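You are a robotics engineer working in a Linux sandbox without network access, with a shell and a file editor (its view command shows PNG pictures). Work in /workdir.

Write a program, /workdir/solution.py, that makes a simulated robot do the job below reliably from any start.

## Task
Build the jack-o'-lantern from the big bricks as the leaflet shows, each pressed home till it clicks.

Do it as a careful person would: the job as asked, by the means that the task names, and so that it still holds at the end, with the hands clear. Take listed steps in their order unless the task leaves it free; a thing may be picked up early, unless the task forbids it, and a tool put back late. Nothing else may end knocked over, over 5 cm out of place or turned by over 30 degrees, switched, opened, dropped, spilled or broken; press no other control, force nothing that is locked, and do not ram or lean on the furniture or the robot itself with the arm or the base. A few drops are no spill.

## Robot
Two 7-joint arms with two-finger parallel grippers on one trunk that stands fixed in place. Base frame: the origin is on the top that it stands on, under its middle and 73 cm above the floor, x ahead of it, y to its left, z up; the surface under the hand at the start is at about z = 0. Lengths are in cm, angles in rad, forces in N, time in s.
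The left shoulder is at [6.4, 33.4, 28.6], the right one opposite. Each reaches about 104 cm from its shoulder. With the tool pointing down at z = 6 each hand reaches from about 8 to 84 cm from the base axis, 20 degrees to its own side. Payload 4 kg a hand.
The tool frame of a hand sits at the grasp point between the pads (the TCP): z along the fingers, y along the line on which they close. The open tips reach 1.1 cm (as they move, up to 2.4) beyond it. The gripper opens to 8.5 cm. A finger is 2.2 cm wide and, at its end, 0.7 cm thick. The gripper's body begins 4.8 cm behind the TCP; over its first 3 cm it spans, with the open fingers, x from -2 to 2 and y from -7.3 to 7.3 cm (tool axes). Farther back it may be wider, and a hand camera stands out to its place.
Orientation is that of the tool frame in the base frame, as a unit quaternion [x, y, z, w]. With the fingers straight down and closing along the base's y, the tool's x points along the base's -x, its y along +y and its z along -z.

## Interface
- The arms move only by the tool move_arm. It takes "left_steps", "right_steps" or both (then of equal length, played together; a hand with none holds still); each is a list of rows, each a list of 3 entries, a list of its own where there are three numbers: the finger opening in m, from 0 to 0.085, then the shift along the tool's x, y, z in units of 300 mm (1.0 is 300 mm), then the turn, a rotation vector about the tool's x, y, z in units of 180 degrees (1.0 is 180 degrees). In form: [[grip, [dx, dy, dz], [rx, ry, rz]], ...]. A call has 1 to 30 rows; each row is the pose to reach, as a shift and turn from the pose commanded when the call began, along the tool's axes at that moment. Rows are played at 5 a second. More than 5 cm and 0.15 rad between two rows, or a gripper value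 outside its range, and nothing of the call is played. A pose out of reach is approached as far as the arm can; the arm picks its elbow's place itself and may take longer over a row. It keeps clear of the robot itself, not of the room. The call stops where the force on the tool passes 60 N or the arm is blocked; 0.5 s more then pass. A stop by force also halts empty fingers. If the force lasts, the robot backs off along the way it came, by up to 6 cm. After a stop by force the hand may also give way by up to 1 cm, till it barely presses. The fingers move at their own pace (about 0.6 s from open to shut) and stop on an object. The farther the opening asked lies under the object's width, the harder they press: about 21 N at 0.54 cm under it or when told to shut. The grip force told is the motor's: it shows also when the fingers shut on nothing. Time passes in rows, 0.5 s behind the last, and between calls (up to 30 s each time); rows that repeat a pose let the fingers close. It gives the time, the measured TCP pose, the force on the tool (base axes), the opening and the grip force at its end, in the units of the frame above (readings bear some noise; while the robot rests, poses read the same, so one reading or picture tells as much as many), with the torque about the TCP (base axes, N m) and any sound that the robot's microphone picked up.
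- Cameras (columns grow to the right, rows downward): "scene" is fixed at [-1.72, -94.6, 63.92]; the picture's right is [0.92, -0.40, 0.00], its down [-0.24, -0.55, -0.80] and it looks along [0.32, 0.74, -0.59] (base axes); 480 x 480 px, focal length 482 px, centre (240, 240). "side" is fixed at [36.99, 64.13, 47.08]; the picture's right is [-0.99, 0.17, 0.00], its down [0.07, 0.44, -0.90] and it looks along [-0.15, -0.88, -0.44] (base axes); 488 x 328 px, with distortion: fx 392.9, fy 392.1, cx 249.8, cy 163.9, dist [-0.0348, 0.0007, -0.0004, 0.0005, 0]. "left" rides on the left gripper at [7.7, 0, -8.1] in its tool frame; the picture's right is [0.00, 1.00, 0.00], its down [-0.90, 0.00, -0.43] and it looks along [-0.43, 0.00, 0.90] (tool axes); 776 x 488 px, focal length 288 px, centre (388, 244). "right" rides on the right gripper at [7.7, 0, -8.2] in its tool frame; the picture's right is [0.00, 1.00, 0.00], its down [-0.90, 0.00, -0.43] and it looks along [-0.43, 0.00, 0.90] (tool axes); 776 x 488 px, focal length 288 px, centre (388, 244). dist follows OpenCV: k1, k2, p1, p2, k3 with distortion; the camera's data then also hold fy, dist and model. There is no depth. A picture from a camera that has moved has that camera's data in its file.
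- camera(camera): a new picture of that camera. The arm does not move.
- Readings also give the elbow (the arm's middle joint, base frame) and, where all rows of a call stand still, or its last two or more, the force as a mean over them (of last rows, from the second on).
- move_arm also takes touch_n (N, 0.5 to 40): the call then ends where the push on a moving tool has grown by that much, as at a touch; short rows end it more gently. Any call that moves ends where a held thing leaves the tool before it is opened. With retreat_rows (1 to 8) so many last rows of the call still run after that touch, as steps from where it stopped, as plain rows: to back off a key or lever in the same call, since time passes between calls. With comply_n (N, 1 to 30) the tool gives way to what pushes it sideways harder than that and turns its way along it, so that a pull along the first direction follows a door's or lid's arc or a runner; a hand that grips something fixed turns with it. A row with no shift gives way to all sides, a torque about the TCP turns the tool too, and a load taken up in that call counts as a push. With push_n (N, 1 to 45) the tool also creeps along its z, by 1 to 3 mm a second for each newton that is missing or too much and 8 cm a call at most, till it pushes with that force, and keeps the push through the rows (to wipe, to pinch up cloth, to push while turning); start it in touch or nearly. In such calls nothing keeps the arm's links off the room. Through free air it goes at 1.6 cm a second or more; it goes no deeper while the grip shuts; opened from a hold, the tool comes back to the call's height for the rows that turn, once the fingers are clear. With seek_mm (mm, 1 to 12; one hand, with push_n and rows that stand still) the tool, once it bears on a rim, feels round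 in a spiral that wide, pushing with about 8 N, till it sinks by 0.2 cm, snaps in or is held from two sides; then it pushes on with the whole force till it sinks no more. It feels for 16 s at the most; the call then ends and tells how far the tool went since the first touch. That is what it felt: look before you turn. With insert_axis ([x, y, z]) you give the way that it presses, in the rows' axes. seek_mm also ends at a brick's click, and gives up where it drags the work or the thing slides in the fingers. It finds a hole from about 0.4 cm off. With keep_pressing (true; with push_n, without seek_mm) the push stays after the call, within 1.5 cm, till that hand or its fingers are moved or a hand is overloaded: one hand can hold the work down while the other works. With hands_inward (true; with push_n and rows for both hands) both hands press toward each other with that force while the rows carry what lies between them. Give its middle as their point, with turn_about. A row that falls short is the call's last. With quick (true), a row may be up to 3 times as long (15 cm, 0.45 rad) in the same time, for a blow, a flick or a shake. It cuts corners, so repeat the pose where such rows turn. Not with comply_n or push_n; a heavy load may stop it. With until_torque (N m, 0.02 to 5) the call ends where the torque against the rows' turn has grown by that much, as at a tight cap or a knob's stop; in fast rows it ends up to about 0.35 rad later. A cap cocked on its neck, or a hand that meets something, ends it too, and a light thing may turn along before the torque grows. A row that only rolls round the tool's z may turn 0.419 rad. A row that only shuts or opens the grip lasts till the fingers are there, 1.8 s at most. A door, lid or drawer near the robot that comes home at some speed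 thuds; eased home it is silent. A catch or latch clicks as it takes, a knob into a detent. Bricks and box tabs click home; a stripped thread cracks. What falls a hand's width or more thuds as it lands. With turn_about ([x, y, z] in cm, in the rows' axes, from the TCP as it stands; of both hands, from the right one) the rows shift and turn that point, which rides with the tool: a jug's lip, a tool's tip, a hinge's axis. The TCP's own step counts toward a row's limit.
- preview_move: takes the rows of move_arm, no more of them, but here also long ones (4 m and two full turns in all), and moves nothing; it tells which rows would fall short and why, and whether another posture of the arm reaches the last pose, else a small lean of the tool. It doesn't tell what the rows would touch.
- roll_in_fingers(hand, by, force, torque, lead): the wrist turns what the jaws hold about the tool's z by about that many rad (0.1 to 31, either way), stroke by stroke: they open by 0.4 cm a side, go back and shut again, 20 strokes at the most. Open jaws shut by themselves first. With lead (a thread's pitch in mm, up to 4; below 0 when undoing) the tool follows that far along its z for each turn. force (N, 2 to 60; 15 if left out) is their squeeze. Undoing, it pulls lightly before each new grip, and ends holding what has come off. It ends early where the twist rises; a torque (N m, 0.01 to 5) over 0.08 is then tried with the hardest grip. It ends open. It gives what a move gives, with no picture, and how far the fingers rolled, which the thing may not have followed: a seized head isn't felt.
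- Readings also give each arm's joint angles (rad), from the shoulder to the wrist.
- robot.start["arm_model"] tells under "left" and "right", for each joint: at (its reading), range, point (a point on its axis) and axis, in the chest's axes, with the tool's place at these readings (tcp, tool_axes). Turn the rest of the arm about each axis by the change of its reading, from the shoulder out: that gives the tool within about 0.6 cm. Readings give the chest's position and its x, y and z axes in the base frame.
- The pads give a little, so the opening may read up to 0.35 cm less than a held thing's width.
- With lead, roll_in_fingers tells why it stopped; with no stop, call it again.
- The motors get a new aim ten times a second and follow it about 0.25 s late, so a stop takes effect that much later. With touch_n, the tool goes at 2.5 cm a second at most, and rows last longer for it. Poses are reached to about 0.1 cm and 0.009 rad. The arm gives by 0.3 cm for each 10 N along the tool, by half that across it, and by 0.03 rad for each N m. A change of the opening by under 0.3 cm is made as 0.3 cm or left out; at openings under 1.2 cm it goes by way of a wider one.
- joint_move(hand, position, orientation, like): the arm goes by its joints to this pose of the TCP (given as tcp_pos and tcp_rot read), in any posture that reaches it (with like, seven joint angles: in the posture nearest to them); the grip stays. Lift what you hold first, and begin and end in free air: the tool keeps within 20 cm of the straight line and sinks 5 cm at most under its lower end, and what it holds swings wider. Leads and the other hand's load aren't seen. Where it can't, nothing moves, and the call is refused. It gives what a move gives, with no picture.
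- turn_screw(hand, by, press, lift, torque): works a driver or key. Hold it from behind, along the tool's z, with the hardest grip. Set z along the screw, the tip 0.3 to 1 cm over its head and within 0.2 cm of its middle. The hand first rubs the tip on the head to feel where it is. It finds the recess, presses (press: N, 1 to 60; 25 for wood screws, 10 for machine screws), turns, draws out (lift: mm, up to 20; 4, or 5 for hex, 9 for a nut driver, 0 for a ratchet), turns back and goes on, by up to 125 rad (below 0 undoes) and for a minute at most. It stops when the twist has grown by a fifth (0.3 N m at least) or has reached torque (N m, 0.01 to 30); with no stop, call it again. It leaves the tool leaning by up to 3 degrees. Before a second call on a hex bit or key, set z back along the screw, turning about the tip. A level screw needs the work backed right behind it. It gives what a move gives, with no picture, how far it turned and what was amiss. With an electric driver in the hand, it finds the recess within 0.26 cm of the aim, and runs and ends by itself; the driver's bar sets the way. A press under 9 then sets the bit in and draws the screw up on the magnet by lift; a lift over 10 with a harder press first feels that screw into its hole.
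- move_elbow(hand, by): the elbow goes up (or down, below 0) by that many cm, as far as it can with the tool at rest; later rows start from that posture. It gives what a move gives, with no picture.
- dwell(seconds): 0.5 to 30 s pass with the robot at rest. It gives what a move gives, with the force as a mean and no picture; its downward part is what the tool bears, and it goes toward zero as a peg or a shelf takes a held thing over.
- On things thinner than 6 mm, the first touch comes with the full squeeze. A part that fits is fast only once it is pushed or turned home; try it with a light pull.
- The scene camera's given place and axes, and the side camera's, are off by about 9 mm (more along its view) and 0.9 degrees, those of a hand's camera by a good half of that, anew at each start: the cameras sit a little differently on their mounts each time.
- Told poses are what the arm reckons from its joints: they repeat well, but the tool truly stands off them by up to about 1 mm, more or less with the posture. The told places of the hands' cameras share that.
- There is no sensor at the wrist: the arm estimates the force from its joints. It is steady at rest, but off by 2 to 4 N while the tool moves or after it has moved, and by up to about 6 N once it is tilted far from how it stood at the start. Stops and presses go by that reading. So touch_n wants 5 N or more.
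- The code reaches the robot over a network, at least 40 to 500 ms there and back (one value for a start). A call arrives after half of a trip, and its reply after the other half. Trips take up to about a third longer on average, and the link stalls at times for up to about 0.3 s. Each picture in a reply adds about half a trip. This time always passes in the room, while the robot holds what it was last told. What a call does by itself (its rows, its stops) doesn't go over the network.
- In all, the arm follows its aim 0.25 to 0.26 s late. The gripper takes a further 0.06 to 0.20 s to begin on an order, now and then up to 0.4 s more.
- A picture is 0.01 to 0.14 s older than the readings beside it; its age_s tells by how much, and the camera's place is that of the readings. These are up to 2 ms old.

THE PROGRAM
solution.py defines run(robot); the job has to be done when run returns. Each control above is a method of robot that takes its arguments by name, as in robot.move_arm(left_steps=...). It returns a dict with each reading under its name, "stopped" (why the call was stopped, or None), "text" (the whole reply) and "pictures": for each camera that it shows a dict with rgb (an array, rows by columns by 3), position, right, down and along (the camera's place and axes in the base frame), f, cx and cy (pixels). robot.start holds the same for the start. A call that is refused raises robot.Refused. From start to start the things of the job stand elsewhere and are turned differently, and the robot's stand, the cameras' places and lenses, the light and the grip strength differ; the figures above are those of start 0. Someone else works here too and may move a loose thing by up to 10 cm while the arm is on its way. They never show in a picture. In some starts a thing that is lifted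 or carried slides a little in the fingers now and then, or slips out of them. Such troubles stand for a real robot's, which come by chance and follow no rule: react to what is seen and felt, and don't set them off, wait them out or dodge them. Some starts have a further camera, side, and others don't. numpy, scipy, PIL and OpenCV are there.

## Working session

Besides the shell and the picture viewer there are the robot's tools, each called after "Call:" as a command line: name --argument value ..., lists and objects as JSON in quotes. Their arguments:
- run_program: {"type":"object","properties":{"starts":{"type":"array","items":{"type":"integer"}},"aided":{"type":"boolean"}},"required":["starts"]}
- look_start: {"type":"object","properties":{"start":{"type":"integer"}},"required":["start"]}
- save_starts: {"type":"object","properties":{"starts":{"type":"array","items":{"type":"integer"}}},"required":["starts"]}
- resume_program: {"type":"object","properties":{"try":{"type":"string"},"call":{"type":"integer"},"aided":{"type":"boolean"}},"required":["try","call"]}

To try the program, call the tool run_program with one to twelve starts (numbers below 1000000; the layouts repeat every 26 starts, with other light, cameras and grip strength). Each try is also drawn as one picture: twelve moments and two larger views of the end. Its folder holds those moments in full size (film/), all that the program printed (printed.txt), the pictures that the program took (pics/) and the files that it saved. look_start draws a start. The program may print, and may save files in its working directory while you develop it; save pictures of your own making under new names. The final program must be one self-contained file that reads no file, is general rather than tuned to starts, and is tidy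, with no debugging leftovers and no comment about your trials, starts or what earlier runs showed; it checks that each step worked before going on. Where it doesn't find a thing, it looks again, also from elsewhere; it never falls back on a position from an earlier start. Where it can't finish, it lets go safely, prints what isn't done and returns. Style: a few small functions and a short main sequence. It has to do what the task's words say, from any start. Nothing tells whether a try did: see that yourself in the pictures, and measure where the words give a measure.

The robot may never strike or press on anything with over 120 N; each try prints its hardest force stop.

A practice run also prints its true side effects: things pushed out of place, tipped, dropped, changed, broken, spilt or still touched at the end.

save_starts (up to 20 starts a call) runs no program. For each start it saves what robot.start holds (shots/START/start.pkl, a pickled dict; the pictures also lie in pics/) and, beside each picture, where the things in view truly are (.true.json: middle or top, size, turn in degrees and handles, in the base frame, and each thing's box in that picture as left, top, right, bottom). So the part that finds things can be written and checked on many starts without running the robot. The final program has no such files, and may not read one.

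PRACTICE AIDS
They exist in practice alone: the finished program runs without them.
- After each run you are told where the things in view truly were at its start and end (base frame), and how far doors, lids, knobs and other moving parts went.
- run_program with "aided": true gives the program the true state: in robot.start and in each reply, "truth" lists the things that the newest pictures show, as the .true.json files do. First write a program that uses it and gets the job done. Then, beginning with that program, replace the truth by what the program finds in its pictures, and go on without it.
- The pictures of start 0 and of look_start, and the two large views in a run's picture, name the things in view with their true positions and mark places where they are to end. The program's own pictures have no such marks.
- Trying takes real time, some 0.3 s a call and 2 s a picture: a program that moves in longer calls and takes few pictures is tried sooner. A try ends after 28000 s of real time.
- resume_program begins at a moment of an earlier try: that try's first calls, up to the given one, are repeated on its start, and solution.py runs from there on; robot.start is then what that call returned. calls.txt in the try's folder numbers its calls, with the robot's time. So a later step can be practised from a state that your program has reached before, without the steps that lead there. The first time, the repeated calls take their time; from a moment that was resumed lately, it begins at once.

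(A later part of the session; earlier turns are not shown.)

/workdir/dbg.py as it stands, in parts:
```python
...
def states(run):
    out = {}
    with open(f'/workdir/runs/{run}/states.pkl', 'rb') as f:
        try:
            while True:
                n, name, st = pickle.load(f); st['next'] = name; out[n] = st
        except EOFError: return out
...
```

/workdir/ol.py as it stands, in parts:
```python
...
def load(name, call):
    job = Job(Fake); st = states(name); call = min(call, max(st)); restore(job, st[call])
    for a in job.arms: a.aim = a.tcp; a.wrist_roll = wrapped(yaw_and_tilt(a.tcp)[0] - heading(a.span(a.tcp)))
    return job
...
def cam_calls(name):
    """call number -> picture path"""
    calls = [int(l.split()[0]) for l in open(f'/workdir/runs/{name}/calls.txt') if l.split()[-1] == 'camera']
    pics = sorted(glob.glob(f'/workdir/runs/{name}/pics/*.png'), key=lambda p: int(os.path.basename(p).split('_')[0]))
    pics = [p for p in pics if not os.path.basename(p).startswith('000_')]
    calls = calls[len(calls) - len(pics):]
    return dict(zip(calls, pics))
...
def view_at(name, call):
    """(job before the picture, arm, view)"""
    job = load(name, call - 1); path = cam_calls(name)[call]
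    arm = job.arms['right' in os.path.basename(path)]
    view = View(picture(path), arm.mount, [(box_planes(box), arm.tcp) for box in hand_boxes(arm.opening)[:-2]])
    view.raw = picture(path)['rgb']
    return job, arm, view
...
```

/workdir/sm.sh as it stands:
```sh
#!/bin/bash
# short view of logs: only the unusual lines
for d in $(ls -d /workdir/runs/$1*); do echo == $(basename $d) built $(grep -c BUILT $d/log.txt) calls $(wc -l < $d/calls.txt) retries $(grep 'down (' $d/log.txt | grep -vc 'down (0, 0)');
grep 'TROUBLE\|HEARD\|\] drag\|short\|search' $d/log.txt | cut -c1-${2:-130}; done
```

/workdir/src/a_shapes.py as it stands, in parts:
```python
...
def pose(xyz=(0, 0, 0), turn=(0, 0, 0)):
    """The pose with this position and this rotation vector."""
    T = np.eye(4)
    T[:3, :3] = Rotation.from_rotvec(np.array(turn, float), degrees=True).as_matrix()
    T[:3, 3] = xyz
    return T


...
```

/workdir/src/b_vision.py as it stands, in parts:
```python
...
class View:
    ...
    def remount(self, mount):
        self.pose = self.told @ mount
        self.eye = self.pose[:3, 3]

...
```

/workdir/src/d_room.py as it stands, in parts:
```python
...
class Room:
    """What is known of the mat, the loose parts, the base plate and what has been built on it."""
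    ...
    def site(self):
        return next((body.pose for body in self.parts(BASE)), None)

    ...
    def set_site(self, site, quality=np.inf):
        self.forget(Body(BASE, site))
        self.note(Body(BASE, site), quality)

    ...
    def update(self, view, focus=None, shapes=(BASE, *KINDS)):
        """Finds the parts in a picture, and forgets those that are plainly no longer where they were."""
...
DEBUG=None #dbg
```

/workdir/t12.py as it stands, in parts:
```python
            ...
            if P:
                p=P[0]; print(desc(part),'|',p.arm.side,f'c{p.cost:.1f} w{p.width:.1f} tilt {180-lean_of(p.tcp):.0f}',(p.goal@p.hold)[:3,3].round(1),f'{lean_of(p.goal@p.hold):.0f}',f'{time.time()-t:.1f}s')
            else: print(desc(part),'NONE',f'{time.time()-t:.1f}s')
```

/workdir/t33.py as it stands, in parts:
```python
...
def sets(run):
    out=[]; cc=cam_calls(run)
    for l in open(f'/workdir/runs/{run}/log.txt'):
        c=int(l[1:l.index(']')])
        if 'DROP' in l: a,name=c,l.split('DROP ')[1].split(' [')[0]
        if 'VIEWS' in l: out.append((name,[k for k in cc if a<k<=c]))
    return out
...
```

Call:
run_program --starts '[149,151,152,153,154,155,138,150,168]'

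```text
start 149: the program did not end by itself; ended at 113 s after 55 calls; force stops 0; side effects: none; picture: runs/035_start149/film.png
truly, at the start (base frame, cm): green base plate middle [21.5, 4.5, 1.4], turned -79.0 degrees; orange two-by-three brick middle [36.6, -27.6, 2.1], turned -175.0 degrees; orange two-by-three brick middle [34.5, 10.4, 2.1], turned -53.0 degrees; orange two-by-two brick middle [27.4, -29.7, 2.1], turned 4.0 degrees; black two-by-four brick middle [45.9, 25.8, 2.1], turned -39.0 degrees; orange two-by-two brick middle [45.5, 3.2, 2.1], turned 58.0 degrees; orange two-by-three brick middle [16.7, 46.0, 1.8], turned 25.0 degrees; yellow two-by-two brick middle [45.2, 15.4, 2.1], turned -34.0 degrees; orange two-by-three brick middle [26.3, -23.0, 2.1], turned 129.0 degrees; orange one-by-two brick middle [36.7, 17.1, 2.1], turned -91.0 degrees; black two-by-two brick middle [18.8, 36.6, 2.1], turned -26.0 degrees; orange two-by-two brick middle [16.9, -29.0, 1.8], turned 106.0 degrees; black two-by-two brick middle [35.5, -0.1, 2.1], turned 104.0 degrees; orange one-by-two brick middle [30.3, 37.1, 2.1], turned -115.0 degrees; orange two-by-two sloped brick middle [44.0, 32.3, 2.1], turned -158.0 degrees; orange two-by-four brick middle [41.1, 37.7, 2.1], turned 173.0 degrees
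truly, at the end (base frame, cm): green base plate middle [21.5, 4.5, 1.4], turned -79.0 degrees; orange two-by-three brick middle [36.6, -27.6, 2.1], turned -175.0 degrees; orange two-by-three brick middle [34.5, 10.4, 2.1], turned -53.0 degrees; orange two-by-two brick middle [27.4, -29.7, 2.1], turned 4.0 degrees; black two-by-four brick middle [45.9, 25.8, 2.1], turned -39.0 degrees; orange two-by-two brick middle [45.5, 3.2, 2.1], turned 58.0 degrees; orange two-by-three brick middle [16.7, 46.0, 1.8], turned 25.0 degrees; yellow two-by-two brick middle [45.2, 15.4, 2.1], turned -34.0 degrees; orange two-by-three brick middle [26.3, -23.0, 2.1], turned 129.0 degrees; orange one-by-two brick middle [36.7, 17.1, 2.1], turned -91.0 degrees; black two-by-two brick middle [18.8, 36.6, 2.1], turned -26.0 degrees; orange two-by-two brick middle [16.9, -29.0, 1.8], turned 106.0 degrees; black two-by-two brick middle [35.5, -0.1, 2.1], turned 104.0 degrees; orange one-by-two brick middle [30.3, 37.1, 2.1], turned -115.0 degrees; orange two-by-two sloped brick middle [44.0, 32.3, 2.1], turned -158.0 degrees; orange two-by-four brick middle [41.1, 37.7, 2.1], turned 173.0 degrees

start 151: the program ran to its end; ended at 1026 s after 508 calls; force stops 0; side effects: none; picture: runs/035_start151/film.png
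truly, at the start (base frame, cm): green base plate middle [31.0, -3.6, 1.4], turned -89.0 degrees; orange two-by-three brick middle [22.2, 4.1, 2.1], turned -82.0 degrees; orange two-by-three brick middle [34.0, -19.8, 2.1], turned 77.0 degrees; orange two-by-two brick middle [24.9, -24.4, 2.1], turned 16.0 degrees; black two-by-four brick middle [45.8, 3.8, 2.1], turned 83.0 degrees; orange two-by-two brick middle [43.8, -17.9, 2.1], turned 105.0 degrees; orange two-by-three brick middle [47.8, 21.9, 2.1], turned -105.0 degrees; yellow two-by-two brick middle [42.2, 10.4, 2.1], turned 15.0 degrees; orange two-by-three brick middle [18.2, -31.1, 2.1], turned -156.0 degrees; orange one-by-two brick middle [44.0, 37.7, 2.1], turned -58.0 degrees; black two-by-two brick middle [22.2, 10.7, 2.1], turned -11.0 degrees; orange two-by-two brick middle [48.9, -28.0, 2.1], turned -127.0 degrees; black two-by-two brick middle [32.1, 41.6, 2.1], turned 24.0 degrees; orange one-by-two brick middle [24.8, 37.0, 2.1], turned -1.0 degrees; orange two-by-two sloped brick middle [35.9, 16.8, 2.1], turned -73.0 degrees; orange two-by-four brick middle [16.7, 26.1, 1.8], turned -21.0 degrees
truly, at the end (base frame, cm): green base plate middle [31.7, -3.7, 1.4], turned -88.0 degrees; orange two-by-three brick middle [31.5, 0.3, 6.6], turned -88.0 degrees; orange two-by-three brick middle [31.6, -1.3, 2.7], turned 92.0 degrees; orange two-by-two brick middle [31.9, -8.5, 4.6], turned 2.0 degrees; black two-by-four brick middle [31.7, -3.7, 4.6], turned 92.0 degrees; orange two-by-two brick middle [31.5, 1.1, 4.6], turned 92.0 degrees; orange two-by-three brick middle [31.8, -6.1, 2.7], turned -88.0 degrees; yellow two-by-two brick middle [31.7, -3.7, 6.6], turned 2.0 degrees; orange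 two-by-three brick middle [31.8, -7.7, 6.6], turned 92.0 degrees; orange one-by-two brick middle [31.4, 1.9, 8.5], turned -178.0 degrees; black two-by-two brick middle [31.5, -0.5, 8.5], turned 2.0 degrees; orange two-by-two brick middle [31.7, -3.7, 8.5], turned 2.0 degrees; black two-by-two brick middle [31.8, -6.9, 8.5], turned -88.0 degrees; orange one-by-two brick middle [31.9, -9.3, 8.5], turned 2.0 degrees; orange two-by-two sloped brick middle [31.5, 1.1, 10.4], turned 93.0 degrees; orange two-by-four brick middle [31.7, -3.7, 10.4], turned 92.0 degrees
Done: all parts are in place and have clicked home.

start 152: the program ran to its end; ended at 1296 s after 640 calls; force stops 0; side effects: none; picture: runs/035_start152/film.png
truly, at the start (base frame, cm): green base plate middle [29.4, -4.4, 1.4], turned -89.0 degrees; orange two-by-three brick middle [43.4, -38.0, 2.1], turned -95.0 degrees; orange two-by-three brick middle [17.2, -32.0, 2.1], turned -118.0 degrees; orange two-by-two brick middle [38.2, -37.7, 2.1], turned 56.0 degrees; black two-by-four brick middle [41.2, 2.2, 2.1], turned -25.0 degrees; orange two-by-two brick middle [46.7, -21.6, 2.1], turned 21.0 degrees; orange two-by-three brick middle [46.4, 19.9, 2.1], turned -161.0 degrees; yellow two-by-two brick middle [47.1, -15.8, 2.1], turned -126.0 degrees; orange two-by-three brick middle [30.8, -41.1, 2.1], turned 157.0 degrees; orange one-by-two brick middle [14.9, 38.6, 0.8], turned -120.0 degrees; black two-by-two brick middle [27.9, 10.7, 2.1], turned 178.0 degrees; orange two-by-two brick middle [23.2, -42.0, 2.1], turned 119.0 degrees; black two-by-two brick middle [36.3, 40.3, 2.1], turned 60.0 degrees; orange one-by-two brick middle [21.0, 41.5, 2.1], turned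 81.0 degrees; orange two-by-two sloped brick middle [17.1, 31.9, 2.1], turned -52.0 degrees; orange two-by-four brick middle [17.7, 7.4, 2.1], turned -155.0 degrees
truly, at the end (base frame, cm): green base plate middle [29.9, -4.8, 1.4], turned -89.0 degrees; orange two-by-three brick middle [29.8, -0.8, 6.6], turned -89.0 degrees; orange two-by-three brick middle [29.9, -8.8, 6.6], turned 91.0 degrees; orange two-by-two brick middle [29.8, 0.0, 4.6], turned -179.0 degrees; black two-by-four brick middle [29.9, -4.8, 4.6], turned -89.0 degrees; orange two-by-two brick middle [29.9, -9.6, 4.6], turned -89.0 degrees; orange two-by-three brick middle [29.8, -2.4, 2.7], turned 91.0 degrees; yellow two-by-two brick middle [29.9, -4.8, 6.6], turned 1.0 degrees; orange two-by-three brick middle [29.9, -7.2, 2.7], turned -89.0 degrees; orange one-by-two brick middle [30.0, -10.4, 8.5], turned 1.0 degrees; black two-by-two brick middle [29.8, -1.6, 8.5], turned -179.0 degrees; orange two-by-two brick middle [29.9, -4.8, 8.5], turned -179.0 degrees; black two-by-two brick middle [29.9, -8.0, 8.5], turned 1.0 degrees; orange one-by-two brick middle [29.8, 0.8, 8.5], turned -179.0 degrees; orange two-by-two sloped brick middle [29.8, 0.0, 10.4], turned 91.0 degrees; orange two-by-four brick middle [29.9, -4.8, 10.4], turned -89.0 degrees
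Done: all parts are in place and have clicked home.

start 153: the program ran to its end; ended at 1084 s after 567 calls; force stops 0; side effects: none; picture: runs/035_start153/film.png
truly, at the start (base frame, cm): green base plate middle [25.1, -1.4, 1.4], turned 90.0 degrees; orange two-by-three brick middle [24.7, -18.8, 2.1], turned -33.0 degrees; orange two-by-three brick middle [13.9, -27.2, 2.1], turned -161.0 degrees; orange two-by-two brick middle [40.7, -22.6, 2.1], turned -28.0 degrees; black two-by-four brick middle [35.8, 15.5, 2.1], turned 69.0 degrees; orange two-by-two brick middle [33.7, -13.5, 2.1], turned -3.0 degrees; orange two-by-three brick middle [40.9, 26.9, 2.1], turned -162.0 degrees; yellow two-by-two brick middle [37.8, 2.9, 2.1], turned -49.0 degrees; orange two-by-three brick middle [14.9, -19.6, 2.1], turned 13.0 degrees; orange one-by-two brick middle [17.3, 13.2, 2.1], turned 32.0 degrees; black two-by-two brick middle [28.5, 34.2, 2.1], turned 77.0 degrees; orange two-by-two brick middle [28.7, -39.1, 2.1], turned -39.0 degrees; black two-by-two brick middle [19.1, 27.1, 2.1], turned 85.0 degrees; orange one-by-two brick middle [29.2, 14.0, 2.1], turned -176.0 degrees; orange two-by-two sloped brick middle [15.5, 38.7, 2.1], turned 137.0 degrees; orange two-by-four brick middle [36.2, 41.4, 2.1], turned -109.0 degrees
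truly, at the end (base frame, cm): green base plate middle [25.1, -1.4, 1.4], turned 92.0 degrees; orange two-by-three brick middle [25.0, 1.0, 2.7], turned -88.0 degrees; orange two-by-three brick middle [25.3, -5.4, 6.6], turned 92.0 degrees; orange two-by-two brick middle [25.3, -6.2, 4.6], turned 2.0 degrees; black two-by-four brick middle [25.1, -1.4, 4.6], turned 92.0 degrees; orange two-by-two brick middle [25.0, 3.4, 4.6], turned 2.0 degrees; orange two-by-three brick middle [25.0, 2.6, 6.6], turned 92.0 degrees; yellow two-by-two brick middle [25.1, -1.4, 6.6], turned -88.0 degrees; orange two-by-three brick middle [25.2, -3.8, 2.7], turned -88.0 degrees; orange one-by-two brick middle [25.3, -7.0, 8.5], turned 2.0 degrees; black two-by-two brick middle [25.2, -4.6, 8.5], turned 92.0 degrees; orange two-by-two brick middle [25.1, -1.4, 8.5], turned 2.0 degrees; black two-by-two brick middle [25.0, 1.8, 8.5], turned 92.0 degrees; orange one-by-two brick middle [24.9, 4.2, 8.5], turned -178.0 degrees; orange two-by-two sloped brick middle [25.3, -6.2, 10.4], turned -88.0 degrees; orange two-by-four brick middle [25.1, -1.4, 10.4], turned 92.0 degrees
Done: all parts are in place and have clicked home.

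start 154: the program ran to its end; ended at 1149 s after 516 calls; force stops 0; side effects: none; picture: runs/035_start154/film.png
truly, at the start (base frame, cm): green base plate middle [26.0, -25.7, 1.4], turned 163.0 degrees; orange two-by-three brick middle [28.6, -69.9, 2.1], turned 62.0 degrees; orange two-by-three brick middle [33.1, -51.9, 2.1], turned -125.0 degrees; orange two-by-two brick middle [11.7, -56.5, 1.8], turned 131.0 degrees; black two-by-four brick middle [39.1, -25.9, 2.1], turned -90.0 degrees; orange two-by-two brick middle [32.8, -37.3, 2.1], turned 20.0 degrees; orange two-by-three brick middle [27.4, -4.7, 2.1], turned 168.0 degrees; yellow two-by-two brick middle [41.4, -40.6, 2.1], turned 143.0 degrees; orange two-by-three brick middle [40.1, -60.1, 2.1], turned 94.0 degrees; orange one-by-two brick middle [15.9, -2.9, 2.1], turned -39.0 degrees; black two-by-two brick middle [13.7, -12.6, 2.1], turned -85.0 degrees; orange two-by-two brick middle [25.9, -61.9, 2.1], turned -64.0 degrees; black two-by-two brick middle [37.3, 3.0, 2.1], turned -37.0 degrees; orange one-by-two brick middle [15.7, 16.1, 2.1], turned 89.0 degrees; orange two-by-two sloped brick middle [21.8, 3.2, 2.1], turned 89.0 degrees; orange two-by-four brick middle [42.1, 10.1, 2.1], turned 44.0 degrees
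truly, at the end (base frame, cm): green base plate middle [25.8, -26.2, 1.4], turned 165.0 degrees; orange two-by-three brick middle [29.7, -27.2, 6.6], turned -15.0 degrees; orange two-by-three brick middle [28.1, -26.8, 2.7], turned -15.0 degrees; orange two-by-two brick middle [25.8, -26.2, 8.5], turned 75.0 degrees; black two-by-four brick middle [25.8, -26.2, 4.6], turned -15.0 degrees; orange two-by-two brick middle [21.2, -24.9, 4.6], turned 75.0 degrees; orange two-by-three brick middle [23.5, -25.5, 2.7], turned 165.0 degrees; yellow two-by-two brick middle [25.8, -26.2, 6.6], turned 165.0 degrees; orange two-by-three brick middle [22.0, -25.1, 6.6], turned 165.0 degrees; orange one-by-two brick middle [20.4, -24.7, 8.5], turned 75.0 degrees; black two-by-two brick middle [22.8, -25.3, 8.5], turned -105.0 degrees; orange two-by-two brick middle [30.5, -27.4, 4.6], turned 165.0 degrees; black two-by-two brick middle [28.9, -27.0, 8.5], turned -15.0 degrees; orange one-by-two brick middle [31.3, -27.6, 8.5], turned 75.0 degrees; orange two-by-two sloped brick middle [21.2, -24.9, 10.4], turned 165.0 degrees; orange two-by-four brick middle [25.8, -26.2, 10.4], turned -15.0 degrees
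Not done, as no orange slope could be taken. Still to be built: orange slope, green 2x3 plate, brown 2x2, brown tile.

start 155: the program ran to its end; ended at 1406 s after 615 calls; force stops 0; side effects: none; picture: runs/035_start155/film.png
truly, at the start (base frame, cm): green base plate middle [17.7, -24.0, 1.4], turned -94.0 degrees; orange two-by-three brick middle [32.9, -47.5, 2.1], turned 127.0 degrees; orange two-by-three brick middle [43.9, -57.2, 2.1], turned 22.0 degrees; orange two-by-two brick middle [26.1, -60.5, 2.1], turned -62.0 degrees; black two-by-four brick middle [43.7, -27.5, 2.1], turned -168.0 degrees; orange two-by-two brick middle [39.4, -45.1, 2.1], turned 94.0 degrees; orange two-by-three brick middle [34.4, -21.8, 2.1], turned 32.0 degrees; yellow two-by-two brick middle [42.7, -40.1, 2.1], turned 78.0 degrees; orange two-by-three brick middle [23.4, -51.8, 2.1], turned 68.0 degrees; orange one-by-two brick middle [43.7, 18.8, 2.1], turned 77.0 degrees; black two-by-two brick middle [27.0, 12.0, 2.1], turned 116.0 degrees; orange two-by-two brick middle [47.0, -49.9, 2.1], turned 105.0 degrees; black two-by-two brick middle [36.3, -32.8, 2.1], turned -39.0 degrees; orange one-by-two brick middle [45.5, 11.6, 2.1], turned 164.0 degrees; orange two-by-two sloped brick middle [19.4, 3.9, 2.1], turned -68.0 degrees; orange two-by-four brick middle [37.6, 11.2, 2.1], turned 17.0 degrees
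truly, at the end (base frame, cm): green base plate middle [23.2, -24.0, 1.4], turned -91.0 degrees; orange two-by-three brick middle [23.1, -26.4, 2.7], turned 89.0 degrees; orange two-by-three brick middle [23.1, -28.0, 6.6], turned -91.0 degrees; orange two-by-two brick middle [23.2, -24.0, 8.5], turned 179.0 degrees; black two-by-four brick middle [23.2, -24.0, 4.6], turned -91.0 degrees; orange two-by-two brick middle [23.3, -19.2, 4.6], turned -1.0 degrees; orange two-by-three brick middle [23.2, -21.6, 2.7], turned -91.0 degrees; yellow two-by-two brick middle [23.2, -24.0, 6.6], turned -1.0 degrees; orange two-by-three brick middle [23.3, -20.0, 6.6], turned -91.0 degrees; orange one-by-two brick middle [23.1, -29.6, 8.5], turned -1.0 degrees; black two-by-two brick middle [23.3, -20.8, 8.5], turned 89.0 degrees; orange two-by-two brick middle [23.1, -28.8, 4.6], turned -1.0 degrees; black two-by-two brick middle [23.1, -27.2, 8.5], turned -91.0 degrees; orange one-by-two brick middle [23.3, -18.4, 8.5], turned 179.0 degrees; orange two-by-two sloped brick middle [23.1, -28.8, 10.4], turned -91.0 degrees; orange two-by-four brick middle [23.2, -24.0, 10.4], turned 89.0 degrees
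Done: all parts are in place and have clicked home.

start 138: the program ran to its end; ended at 1381 s after 586 calls; force stops 0; side effects: none; picture: runs/035_start138/film.png
truly, at the start (base frame, cm): green base plate middle [27.2, -14.3, 1.4], turned 2.0 degrees; orange two-by-three brick middle [39.7, -42.6, 2.1], turned 10.0 degrees; orange two-by-three brick middle [27.4, -27.6, 2.1], turned -69.0 degrees; orange two-by-two brick middle [36.0, -28.8, 2.1], turned 164.0 degrees; black two-by-four brick middle [39.6, 7.3, 2.1], turned 136.0 degrees; orange two-by-two brick middle [42.6, -6.8, 2.1], turned 58.0 degrees; orange two-by-three brick middle [29.6, 5.8, 2.1], turned 64.0 degrees; yellow two-by-two brick middle [38.4, -14.7, 2.1], turned -93.0 degrees; orange two-by-three brick middle [20.4, -28.2, 2.1], turned 66.0 degrees; orange one-by-two brick middle [24.4, 12.2, 2.1], turned 44.0 degrees; black two-by-two brick middle [38.0, 25.4, 2.1], turned -137.0 degrees; orange two-by-two brick middle [26.3, -34.8, 2.1], turned -47.0 degrees; black two-by-two brick middle [27.0, 35.9, 2.1], turned 22.0 degrees; orange one-by-two brick middle [16.6, 26.5, 0.8], turned -84.0 degrees; orange two-by-two sloped brick middle [36.9, 41.5, 2.1], turned -7.0 degrees; orange two-by-four brick middle [48.2, 33.4, 2.1], turned -64.0 degrees
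truly, at the end (base frame, cm): green base plate middle [27.5, -13.9, 1.4], turned 5.0 degrees; orange two-by-three brick middle [23.5, -14.3, 6.6], turned 5.0 degrees; orange two-by-three brick middle [25.1, -14.1, 2.7], turned -175.0 degrees; orange two-by-two brick middle [22.7, -14.4, 4.6], turned 5.0 degrees; black two-by-four brick middle [27.5, -13.9, 4.6], turned 5.0 degrees; orange two-by-two brick middle [32.2, -13.5, 4.6], turned 5.0 degrees; orange two-by-three brick middle [29.9, -13.7, 2.7], turned 5.0 degrees; yellow two-by-two brick middle [27.5, -13.9, 6.6], turned 95.0 degrees; orange two-by-three brick middle [31.4, -13.5, 6.6], turned 5.0 degrees; orange one-by-two brick middle [33.0, -13.4, 8.5], turned 96.0 degrees; black two-by-two brick middle [30.7, -13.6, 8.5], turned -175.0 degrees; black two-by-two brick middle [24.3, -14.2, 8.5], turned 95.0 degrees; orange one-by-two brick middle [21.9, -14.4, 8.5], turned 95.0 degrees; orange two-by-two sloped brick middle [32.3, -13.5, 10.4], turned 6.0 degrees; orange two-by-four brick middle [27.5, -13.9, 10.4], turned 5.0 degrees; orange two-by-two sloped brick middle [22.7, -14.4, 10.4], turned -175.0 degrees
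Done: all parts are in place and have clicked home.

start 150: the program ran to its end; ended at 1124 s after 535 calls; force stops 0; side effects: none; picture: runs/035_start150/film.png
truly, at the start (base frame, cm): green base plate middle [15.7, -16.7, 1.2], turned -104.0 degrees; orange two-by-three brick middle [30.0, 2.3, 2.1], turned 80.0 degrees; orange two-by-three brick middle [38.2, -40.7, 2.1], turned 1.0 degrees; orange two-by-two brick middle [31.5, -41.7, 2.1], turned -22.0 degrees; black two-by-four brick middle [43.0, 16.0, 2.1], turned 80.0 degrees; orange two-by-two brick middle [46.3, -9.0, 2.1], turned 162.0 degrees; orange two-by-three brick middle [32.7, 12.4, 2.1], turned -151.0 degrees; yellow two-by-two brick middle [39.9, 7.3, 2.1], turned -59.0 degrees; orange two-by-three brick middle [29.5, -29.0, 2.1], turned -72.0 degrees; orange one-by-two brick middle [20.7, 12.5, 2.1], turned 122.0 degrees; black two-by-two brick middle [22.5, 5.9, 2.1], turned -61.0 degrees; orange two-by-two brick middle [32.2, -7.7, 2.1], turned -127.0 degrees; black two-by-two brick middle [20.8, 40.6, 2.1], turned 153.0 degrees; orange one-by-two brick middle [39.1, 25.1, 2.1], turned 157.0 degrees; orange two-by-two sloped brick middle [29.1, 35.0, 2.1], turned -87.0 degrees; orange two-by-four brick middle [46.3, 29.8, 2.1], turned -2.0 degrees
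truly, at the end (base frame, cm): green base plate middle [26.0, -16.8, 1.4], turned -105.0 degrees; orange two-by-three brick middle [26.6, -14.5, 2.7], turned -105.0 degrees; orange two-by-three brick middle [24.9, -20.7, 6.6], turned -105.0 degrees; orange two-by-two brick middle [26.0, -16.8, 8.5], turned 75.0 degrees; black two-by-four brick middle [26.0, -16.8, 4.6], turned 75.0 degrees; orange two-by-two brick middle [24.7, -21.5, 4.6], turned 165.0 degrees; orange two-by-three brick middle [27.0, -13.0, 6.6], turned -105.0 degrees; yellow two-by-two brick middle [26.0, -16.8, 6.6], turned -15.0 degrees; orange two-by-three brick middle [25.3, -19.2, 2.7], turned -105.0 degrees; orange one-by-two brick middle [24.5, -22.2, 8.5], turned 165.0 degrees; black two-by-two brick middle [26.8, -13.8, 8.5], turned -105.0 degrees; orange two-by-two brick middle [27.2, -12.2, 4.6], turned -105.0 degrees; black two-by-two brick middle [25.1, -19.9, 8.5], turned 75.0 degrees; orange one-by-two brick middle [27.5, -11.4, 8.5], turned 165.0 degrees; orange two-by-two sloped brick middle [24.7, -21.5, 10.4], turned -105.0 degrees; orange two-by-four brick middle [26.0, -16.8, 10.4], turned -105.0 degrees
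Done: all parts are in place and have clicked home.

start 168: the program ran to its end; ended at 1080 s after 535 calls; force stops 0; side effects: none; picture: runs/035_start168/film.png
truly, at the start (base frame, cm): green base plate middle [23.7, 4.4, 1.4], turned 50.0 degrees; orange two-by-three brick middle [24.3, -16.0, 2.1], turned 10.0 degrees; orange two-by-three brick middle [29.9, -32.0, 2.1], turned 38.0 degrees; orange two-by-two brick middle [31.1, -17.3, 2.1], turned 128.0 degrees; black two-by-four brick middle [44.5, 16.7, 2.1], turned -95.0 degrees; orange two-by-two brick middle [45.7, 9.8, 2.1], turned -74.0 degrees; orange two-by-three brick middle [18.7, 29.0, 2.1], turned -21.0 degrees; yellow two-by-two brick middle [38.7, -4.6, 2.1], turned -105.0 degrees; orange two-by-three brick middle [16.5, -26.8, 1.9], turned 141.0 degrees; orange one-by-two brick middle [43.6, 32.7, 2.1], turned -104.0 degrees; black two-by-two brick middle [22.6, 36.8, 2.1], turned -159.0 degrees; orange two-by-two brick middle [25.7, -23.3, 2.1], turned 111.0 degrees; black two-by-two brick middle [41.1, 37.6, 2.1], turned -5.0 degrees; orange one-by-two brick middle [43.2, 44.6, 2.1], turned -97.0 degrees; orange two-by-two sloped brick middle [16.6, 46.8, 2.1], turned -80.0 degrees; orange two-by-four brick middle [23.6, 50.0, 2.1], turned 37.0 degrees
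truly, at the end (base frame, cm): green base plate middle [24.1, 4.2, 1.4], turned 49.0 degrees; orange two-by-three brick middle [25.6, 6.1, 2.7], turned -131.0 degrees; orange two-by-three brick middle [22.5, 2.4, 2.7], turned 49.0 degrees; orange two-by-two brick middle [27.2, 7.9, 4.6], turned -41.0 degrees; black two-by-four brick middle [24.1, 4.2, 4.6], turned -131.0 degrees; orange two-by-two brick middle [24.1, 4.2, 8.5], turned -131.0 degrees; orange two-by-three brick middle [26.7, 7.3, 6.6], turned 49.0 degrees; yellow two-by-two brick middle [24.1, 4.2, 6.6], turned 49.0 degrees; orange two-by-three brick middle [21.5, 1.2, 6.6], turned 49.0 degrees; orange one-by-two brick middle [20.5, 0.0, 8.5], turned -41.0 degrees; black two-by-two brick middle [22.0, 1.8, 8.5], turned -131.0 degrees; orange two-by-two brick middle [21.0, 0.6, 4.6], turned 139.0 degrees; black two-by-two brick middle [26.2, 6.6, 8.5], turned -41.0 degrees; orange one-by-two brick middle [27.8, 8.5, 8.5], turned 139.0 degrees; orange two-by-two sloped brick middle [21.0, 0.6, 10.4], turned -130.0 degrees; orange two-by-four brick middle [24.1, 4.2, 10.4], turned 49.0 degrees
Done: all parts are in place and have clicked home.
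```

```bash
cd /workdir; ./sm.sh 035 150; cat runs/035_start149/printed.txt | tail -30; tail -5 runs/035_start149/log.txt; tail -3 runs/035_start149/calls.txt; grep inspect runs/035*/log.txt
```

```text
== 035_start138 built 19 calls 586 retries 26
[354] TROUBLE the orange 2x1 is no longer where it was [19.1 27.   8.9]
[364] TROUBLE the orange 2x1 is no longer where it was [21.  26.9  6.9]
== 035_start149 built 0 calls 55 retries 0
== 035_start150 built 19 calls 535 retries 20
[67] drag [10.  0.  0.] 1 left [ 20.  -12.9   4.1] tilt 0 cost 1.2
== 035_start151 built 19 calls 508 retries 19
[178] HEARD heard: pop, click
[324] HEARD heard: pop
== 035_start152 built 19 calls 640 retries 32
== 035_start153 built 19 calls 567 retries 28
[257]   short left_joint angles: [0.908, 1.035, -0.386, 1.089, -0.005, 0.675, 0.672] | stopped in row 7 (left hand): the held thing left the tool; the
[257] TROUBLE the left hand did not get through: stopped in row 7 (left hand): the held thing left the tool; the commanded pose is now the measured on
== 035_start154 built 15 calls 516 retries 16
[446]   short left_joint angles: [1.456, 0.853, -0.817, 1.848, 1.395, 1.358, -2.571] | left hand out of reach, approached as far as the arm can: row 2
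[446] TROUBLE the left hand did not get through: out of reach [  6.8 -16.7  12.3]
== 035_start155 built 19 calls 615 retries 23
[65] drag [6. 0. 0.] 1 left [ 20.8 -24.1   4.4] tilt 0 cost 0.4
== 035_start168 built 19 calls 535 retries 23
[40] mount [ 0.01  0.07 -0.22 -0.02 -0.43  0.02] 6 rms 0.17 level -0.1
[40] mount [ 0.01  0.07 -0.23 -0.02 -0.43  0.03] 6 rms 0.17 level -0.1
[55] mount [-0.35 -0.16  0.73  0.06  0.32  0.41] 6 rms 0.21 level -0.2
[55] mount [-0.35 -0.16  0.73  0.06  0.32  0.42] 6 rms 0.21 level -0.2
53 110.7 s camera
54 113.3 s move_arm
55 113.4 s camera
runs/035_start138/log.txt:[582] inspect [104, 107, 212, 83, 58, 95, 115, 89, 79, 109, 120, 45, 31, 225, 366, 330, 173, 55, 226]
runs/035_start150/log.txt:[532] inspect [95, 79, 156, 16, 57, 75, 35, 30, 45, 112, 100, -6, -16, 201, 187, 290, 142, 92, 197]
runs/035_start151/log.txt:[504] inspect [88, 80, 188, 59, 82, 74, 79, 69, 71, 111, 95, 47, 42, 223, 172, 302, 140, 78, 198]
runs/035_start152/log.txt:[636] inspect [94, 40, 158, 84, 38, 35, 56, -6, 27, 79, 61, 39, 3, 151, 198, 256, 155, 110, 187]
runs/035_start153/log.txt:[564] inspect [43, 44, 108, 32, 32, 40, 29, 34, 22, 58, 63, 1, 26, 225, 236, 307, 150, 109, 229]
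runs/035_start155/log.txt:[611] inspect [119, 105, 195, 74, 43, 54, 75, 79, 38, 102, 88, 63, 50, 207, 375, 224, 168, 117, 227]
runs/035_start168/log.txt:[531] inspect [87, 83, 140, 81, 61, 100, 63, 79, 76, 90, 94, 5, 1, 205, 346, 178, 169, 119, 237]
```

```bash
cd /workdir && tail -60 runs/035_start154/log.txt | cut -c1-200
```

```text
[353]   site [ 0.01  0.02  0.01 -0.12  0.16  0.02] 0.85 442
[354]   down (-0.04, 0.02) [-0.06  0.05 -0.37  0.09 -0.03  0.02] 8.2 10
[355]   push 11 [-0.06  0.05 -0.36  0.19 -0.16  0.02] 11.3 10
[356]   push 17 [-0.06  0.06 -0.36  0.19 -0.16  0.02] 17.0 10
[358]   hold [ 0.   -0.01  0.02  0.04 -0.02  0.02] 0.78 67 3.16
[358]   site [-0.01  0.03 -0.01 -0.14  0.06  0.29] 0.86 442
[359]   down (-0.1, 0.02) [-0.   -0.01 -0.31  0.16 -0.12  0.28] 6.8 10
[360]   push 11 [ 0.03  0.03 -0.28  0.03 -0.22  0.28] 10.2 10
[361]   sound heard: click
[361]   push 17 [ 0.1   0.07  0.   -0.2  -0.18 -0.06] 15.7 11
[363] BUILT 11
[365] take orange 2x1 [15.9 -2.9  1.9] left  tilt 0 lean 0 cost 0.5
[370]   hold [ 0.07 -0.04 -0.04  0.01 -0.02  0.02] 0.89 57 3.16
[372]   hold [-0.05  0.12 -0.03 -0.17 -0.01  0.01] 0.94 60 3.16
[372]   site [-0.01 -0.04 -0.01 -0.09  0.11 -0.04] 0.91 516
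[375]   hold [ 0.05 -0.02  0.04  0.01  0.85 -0.05] 0.74 48 3.16
[375]   site [-0.    0.    0.   -0.1   0.03 -0.02] 0.88 382
[376]   down (-0.04, 0.02) [ 0.02  0.   -0.32 -0.08 -0.1   0.13] 6.6 11
[377]   sound heard: click
[377]   push 11 [ 0.05  0.01 -0.01  0.02 -0.22  0.02] 10.6 12
[380] BUILT 12
[386] take orange 2x1 [15.7 16.1  1.9] right  tilt 0 lean 0 cost 0.9
[391]   hold [-0.09  0.   -0.06 -0.01 -0.96 -0.  ] 0.8 55 3.16
[393]   hold [-0.05 -0.05 -0.01  0.1   0.07  0.05] 0.9 55 3.16
[393]   site [-0.02 -0.12  0.01  0.    0.13  0.25] 0.84 500
[396]   hold [ 0.04  0.03 -0.02 -0.02 -0.    0.07] 0.88 61 3.16
[396]   site [ 0.03 -0.01  0.01 -0.04  0.03  0.06] 0.84 469
[397]   down (-0.04, 0.02) [-0.01 -0.   -0.19  0.08 -0.11 -0.05] 1.7 12
[398]   sound heard: click
[398]   push 11 [ 0.01  0.02  0.13  0.19 -0.12 -0.16] 9.3 13
[400] BUILT 13
[404] take orange 2x4 [42.1 10.1  1.9] left  tilt 0 lean 0 cost 0.1
[409]   hold [-0.1   0.08 -0.01 -0.1   0.39  0.28] 0.91 128 3.16
[411]   hold [ 0.01 -0.    0.02 -0.04 -0.41  0.06] 0.91 127 3.16
[411]   site [ 0.03  0.05  0.03 -0.16  0.27 -0.09] 0.85 478
[414]   hold [-0.04 -0.05 -0.03  0.07  0.26 -0.03] 0.87 123 3.16
[414]   site [ 0.01 -0.    0.01 -0.14  0.3   0.02] 0.85 403
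[415]   down (-0.04, 0.02) [ 0.01  0.02 -0.31  0.03 -0.29  0.15] 5.7 13
[416]   push 11 [ 0.02  0.03 -0.28 -0.19 -0.26  0.15] 9.5 13
[417]   push 17 [ 0.04  0.04 -0.26 -0.31 -0.24  0.15] 17.4 13
[419]   hold [ 0.02  0.02  0.    0.05  0.04 -0.03] 0.89 125 3.16
[419]   site [-0.04  0.08  0.54  0.02  0.02 -0.11] 0.83 409
[419]   came along
[425]   press 17.25 orange 2x4 [-0.03  0.05 -0.28  0.02  0.31 -0.11] 17.1 13
[426]   sound heard: click
[426]   press 26.5 orange 2x4 [-0.03  0.07  0.03 -0.09  0.33 -0.11] 22.0 14
[427] BUILT 14
[429] take orange slope [21.8  3.2  1.9] left  tilt 0 lean 0 cost 0.4
[434]   hold [ 0.06 -0.01 -0.1   0.08 -0.54  0.04] 0.89 83 3.16
[436]   hold [-0.03 -0.05  0.05  0.04  0.1  -0.17] 0.88 74 3.16
[436]   site [-0.05  0.09  0.01 -0.08  0.14 -0.11] 0.92 530
[439]   hold [ 0.04 -0.02 -0.06  0.01 -0.31 -0.18] 0.82 68 3.16
[439]   site [-0.    0.02  0.01 -0.07  0.15 -0.02] 0.95 435
[440]   down (-0.04, 0.02) [-0.02 -0.01 -0.24 -0.09 -0.03  0.18] 6.3 14
[441]   push 11 [-0.02 -0.   -0.23 -0.09 -0.03  0.18] 10.3 14
[442]   sound heard: click
[442]   push 17 [ 0.01  0.04  0.07 -0.1  -0.14  0.18] 14.3 15
[444] BUILT 15
[446]   short left_joint angles: [1.456, 0.853, -0.817, 1.848, 1.395, 1.358, -2.571] | left hand out of reach, approached as far as the arm can: row 2 (row 2: the arm would meet the robot's body; shor
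[446] TROUBLE the left hand did not get through: out of reach [  6.8 -16.7  12.3]
```

```bash
cd /workdir && ls -la runs/035_start149 runs/035_start149/pics | head -50; cat runs/035_start149/printed.txt; for d in runs/035_start1{51,52,53,54}; do sed -n 54,58p $d/calls.txt; done
```

```text
runs/035_start149:
total 1520
drwxr-xr-x  4 agent agent    4096 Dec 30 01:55 .
drwxr-xr-x 75 agent agent    4096 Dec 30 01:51 ..
-rw-r--r--  1 agent agent     998 Jan  1  1970 calls.txt
drwxr-xr-x  2 agent agent    4096 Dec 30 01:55 film
-rw-r--r--  1 agent agent 1394844 Jan  1  1970 film.png
-rw-r--r--  1 agent agent     284 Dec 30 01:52 log.txt
drwxr-xr-x  2 agent agent    4096 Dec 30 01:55 pics
-rw-r--r--  1 agent agent       0 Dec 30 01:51 printed.txt
-rw-r--r--  1 agent agent   77436 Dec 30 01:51 solution.py
-rw-r--r--  1 agent agent   55066 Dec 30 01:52 states.pkl

runs/035_start149/pics:
total 12264
drwxr-xr-x 2 agent agent   4096 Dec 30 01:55 .
drwxr-xr-x 4 agent agent   4096 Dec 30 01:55 ..
-rw-r--r-- 1 agent agent    191 Jan  1  1970 000_left.json
-rw-r--r-- 1 agent agent 510662 Jan  1  1970 000_left.png
-rw-r--r-- 1 agent agent    191 Jan  1  1970 000_right.json
-rw-r--r-- 1 agent agent 482233 Jan  1  1970 000_right.png
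-rw-r--r-- 1 agent agent    193 Jan  1  1970 000_scene.json
-rw-r--r-- 1 agent agent 417508 Jan  1  1970 000_scene.png
-rw-r--r-- 1 agent agent    275 Jan  1  1970 000_side.json
-rw-r--r-- 1 agent agent 238174 Jan  1  1970 000_side.png
-rw-r--r-- 1 agent agent    196 Jan  1  1970 012_left.json
-rw-r--r-- 1 agent agent 500091 Jan  1  1970 012_left.png
-rw-r--r-- 1 agent agent    196 Jan  1  1970 014_left.json
-rw-r--r-- 1 agent agent 502349 Jan  1  1970 014_left.png
-rw-r--r-- 1 agent agent    193 Jan  1  1970 016_left.json
-rw-r--r-- 1 agent agent 508097 Jan  1  1970 016_left.png
-rw-r--r-- 1 agent agent    192 Jan  1  1970 019_left.json
-rw-r--r-- 1 agent agent 510692 Jan  1  1970 019_left.png
-rw-r--r-- 1 agent agent    195 Jan  1  1970 021_left.json
-rw-r--r-- 1 agent agent 514489 Jan  1  1970 021_left.png
-rw-r--r-- 1 agent agent    195 Jan  1  1970 025_right.json
-rw-r--r-- 1 agent agent 464103 Jan  1  1970 025_right.png
-rw-r--r-- 1 agent agent    195 Jan  1  1970 027_right.json
-rw-r--r-- 1 agent agent 459183 Jan  1  1970 027_right.png
-rw-r--r-- 1 agent agent    190 Jan  1  1970 030_right.json
-rw-r--r-- 1 agent agent 442564 Jan  1  1970 030_right.png
-rw-r--r-- 1 agent agent    191 Jan  1  1970 032_right.json
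-rw-r--r-- 1 agent agent 453377 Jan  1  1970 032_right.png
-rw-r--r-- 1 agent agent    195 Jan  1  1970 034_right.json
-rw-r--r-- 1 agent agent 480002 Jan  1  1970 034_right.png
-rw-r--r-- 1 agent agent    199 Jan  1  1970 037_right.json
-rw-r--r-- 1 agent agent 455339 Jan  1  1970 037_right.png
-rw-r--r-- 1 agent agent    197 Jan  1  1970 040_right.json
-rw-r--r-- 1 agent agent 501509 Jan  1  1970 040_right.png
-rw-r--r-- 1 agent agent    197 Jan  1  1970 042_right.json
54 123.2 s camera
55 158.7 s move_arm
56 160.3 s move_arm
57 160.5 s camera
58 163.4 s move_arm
54 105.1 s camera
55 108.3 s move_arm
56 108.7 s camera
57 114.3 s move_arm
58 117.9 s move_arm
54 102.8 s camera
55 107.2 s move_arm
56 107.6 s camera
57 112.3 s move_arm
58 116.1 s move_arm
54 104.4 s camera
55 111.4 s move_arm
56 113.0 s move_arm
57 116.5 s move_arm
58 116.8 s camera
```

```bash
cd /workdir && cat > t40.py <<'EOF'
from ol import *
import sys
run=sys.argv[1]
st=states(run); cc=cam_calls(run)
calls=sorted(cc)[:22]
last=load(run,calls[-1]-1)
log=[l for l in open(f'/workdir/runs/{run}/log.txt') if 'mount' in l]
import re
def mount(l):
    x=np.array(l[l.index('mount [')+7:l.index(']',l.index('mount ['))].split(),float); return pose(x[:3],x[3:])
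mounts={'right':mount(log[1]),'left':mount(log[3])}
views=[]
for c in calls:
    job,arm,view=view_at(run,c); view.remount(mounts[arm.side]); views.append(view)
t=time.time()
room=Room(views[:10],last.arms[0].posts); room.set_site(last.room.site(),0)
print(time.time()-t, room.mat)
for c,v in zip(calls,views):
    t=time.time(); DEBUG=[]
    room.update(v); print(c,f'{time.time()-t:.1f}s',len(DEBUG),len(room.sightings),flush=True)
EOF
timeout 400 python t40.py 035_start149
```

```text
3.240924596786499 [[ 18.1 -39.4]
 [ 51.9  52.4]]
9 2.3s 0 6
11 3.2s 0 8
13 4.7s 0 12
15 3.5s 0 15
17 2.3s 0 16
20 0.4s 0 16
22 1.1s 0 18
24 2.7s 0 19
26 3.6s 0 20
28 2.4s 0 20
30 1.4s 0 20
32 1.3s 0 20
34 1.3s 0 20
36 3.0s 0 20
38 2.1s 0 20
40 2.8s 0 20
45 1.3s 0 20
47 1.8s 0 20
49 1.2s 0 20
51 0.7s 0 20
53 1.5s 0 20
55 2.7s 0 20
```

```bash
cd /workdir && free -m; cat /sys/fs/cgroup/memory.max /sys/fs/cgroup/memory.peak /sys/fs/cgroup/memory.events 2>/dev/null; dmesg 2>/dev/null | tail -5; nproc; for d in runs/035*; do echo $d; stat -c '%y %n' $d/log.txt $d/film.png $d/pics $d/solution.py $d/printed.txt| cut -c12-19,36-; done | head -40
```

```text
               total        used        free      shared  buff/cache   available
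Mem:            3984         350        3401          13         462        3634
Swap:              0           0           0
2
runs/035_start138
02:30:16 runs/035_start138/log.txt
00:00:00 runs/035_start138/film.png
02:30:00 runs/035_start138/pics
01:51:20 runs/035_start138/solution.py
02:30:29 runs/035_start138/printed.txt
runs/035_start149
01:52:56 runs/035_start149/log.txt
00:00:00 runs/035_start149/film.png
01:55:03 runs/035_start149/pics
01:51:08 runs/035_start149/solution.py
01:51:08 runs/035_start149/printed.txt
runs/035_start150
02:24:40 runs/035_start150/log.txt
00:00:00 runs/035_start150/film.png
02:24:22 runs/035_start150/pics
01:51:21 runs/035_start150/solution.py
02:24:56 runs/035_start150/printed.txt
runs/035_start151
02:20:23 runs/035_start151/log.txt
00:00:00 runs/035_start151/film.png
02:20:08 runs/035_start151/pics
01:51:22 runs/035_start151/solution.py
02:20:36 runs/035_start151/printed.txt
runs/035_start152
02:29:16 runs/035_start152/log.txt
00:00:00 runs/035_start152/film.png
02:29:02 runs/035_start152/pics
01:51:08 runs/035_start152/solution.py
02:29:28 runs/035_start152/printed.txt
runs/035_start153
02:24:43 runs/035_start153/log.txt
00:00:00 runs/035_start153/film.png
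02:24:26 runs/035_start153/pics
01:51:08 runs/035_start153/solution.py
02:24:57 runs/035_start153/printed.txt
runs/035_start154
02:19:30 runs/035_start154/log.txt
00:00:00 runs/035_start154/film.png
02:23:30 runs/035_start154/pics
```

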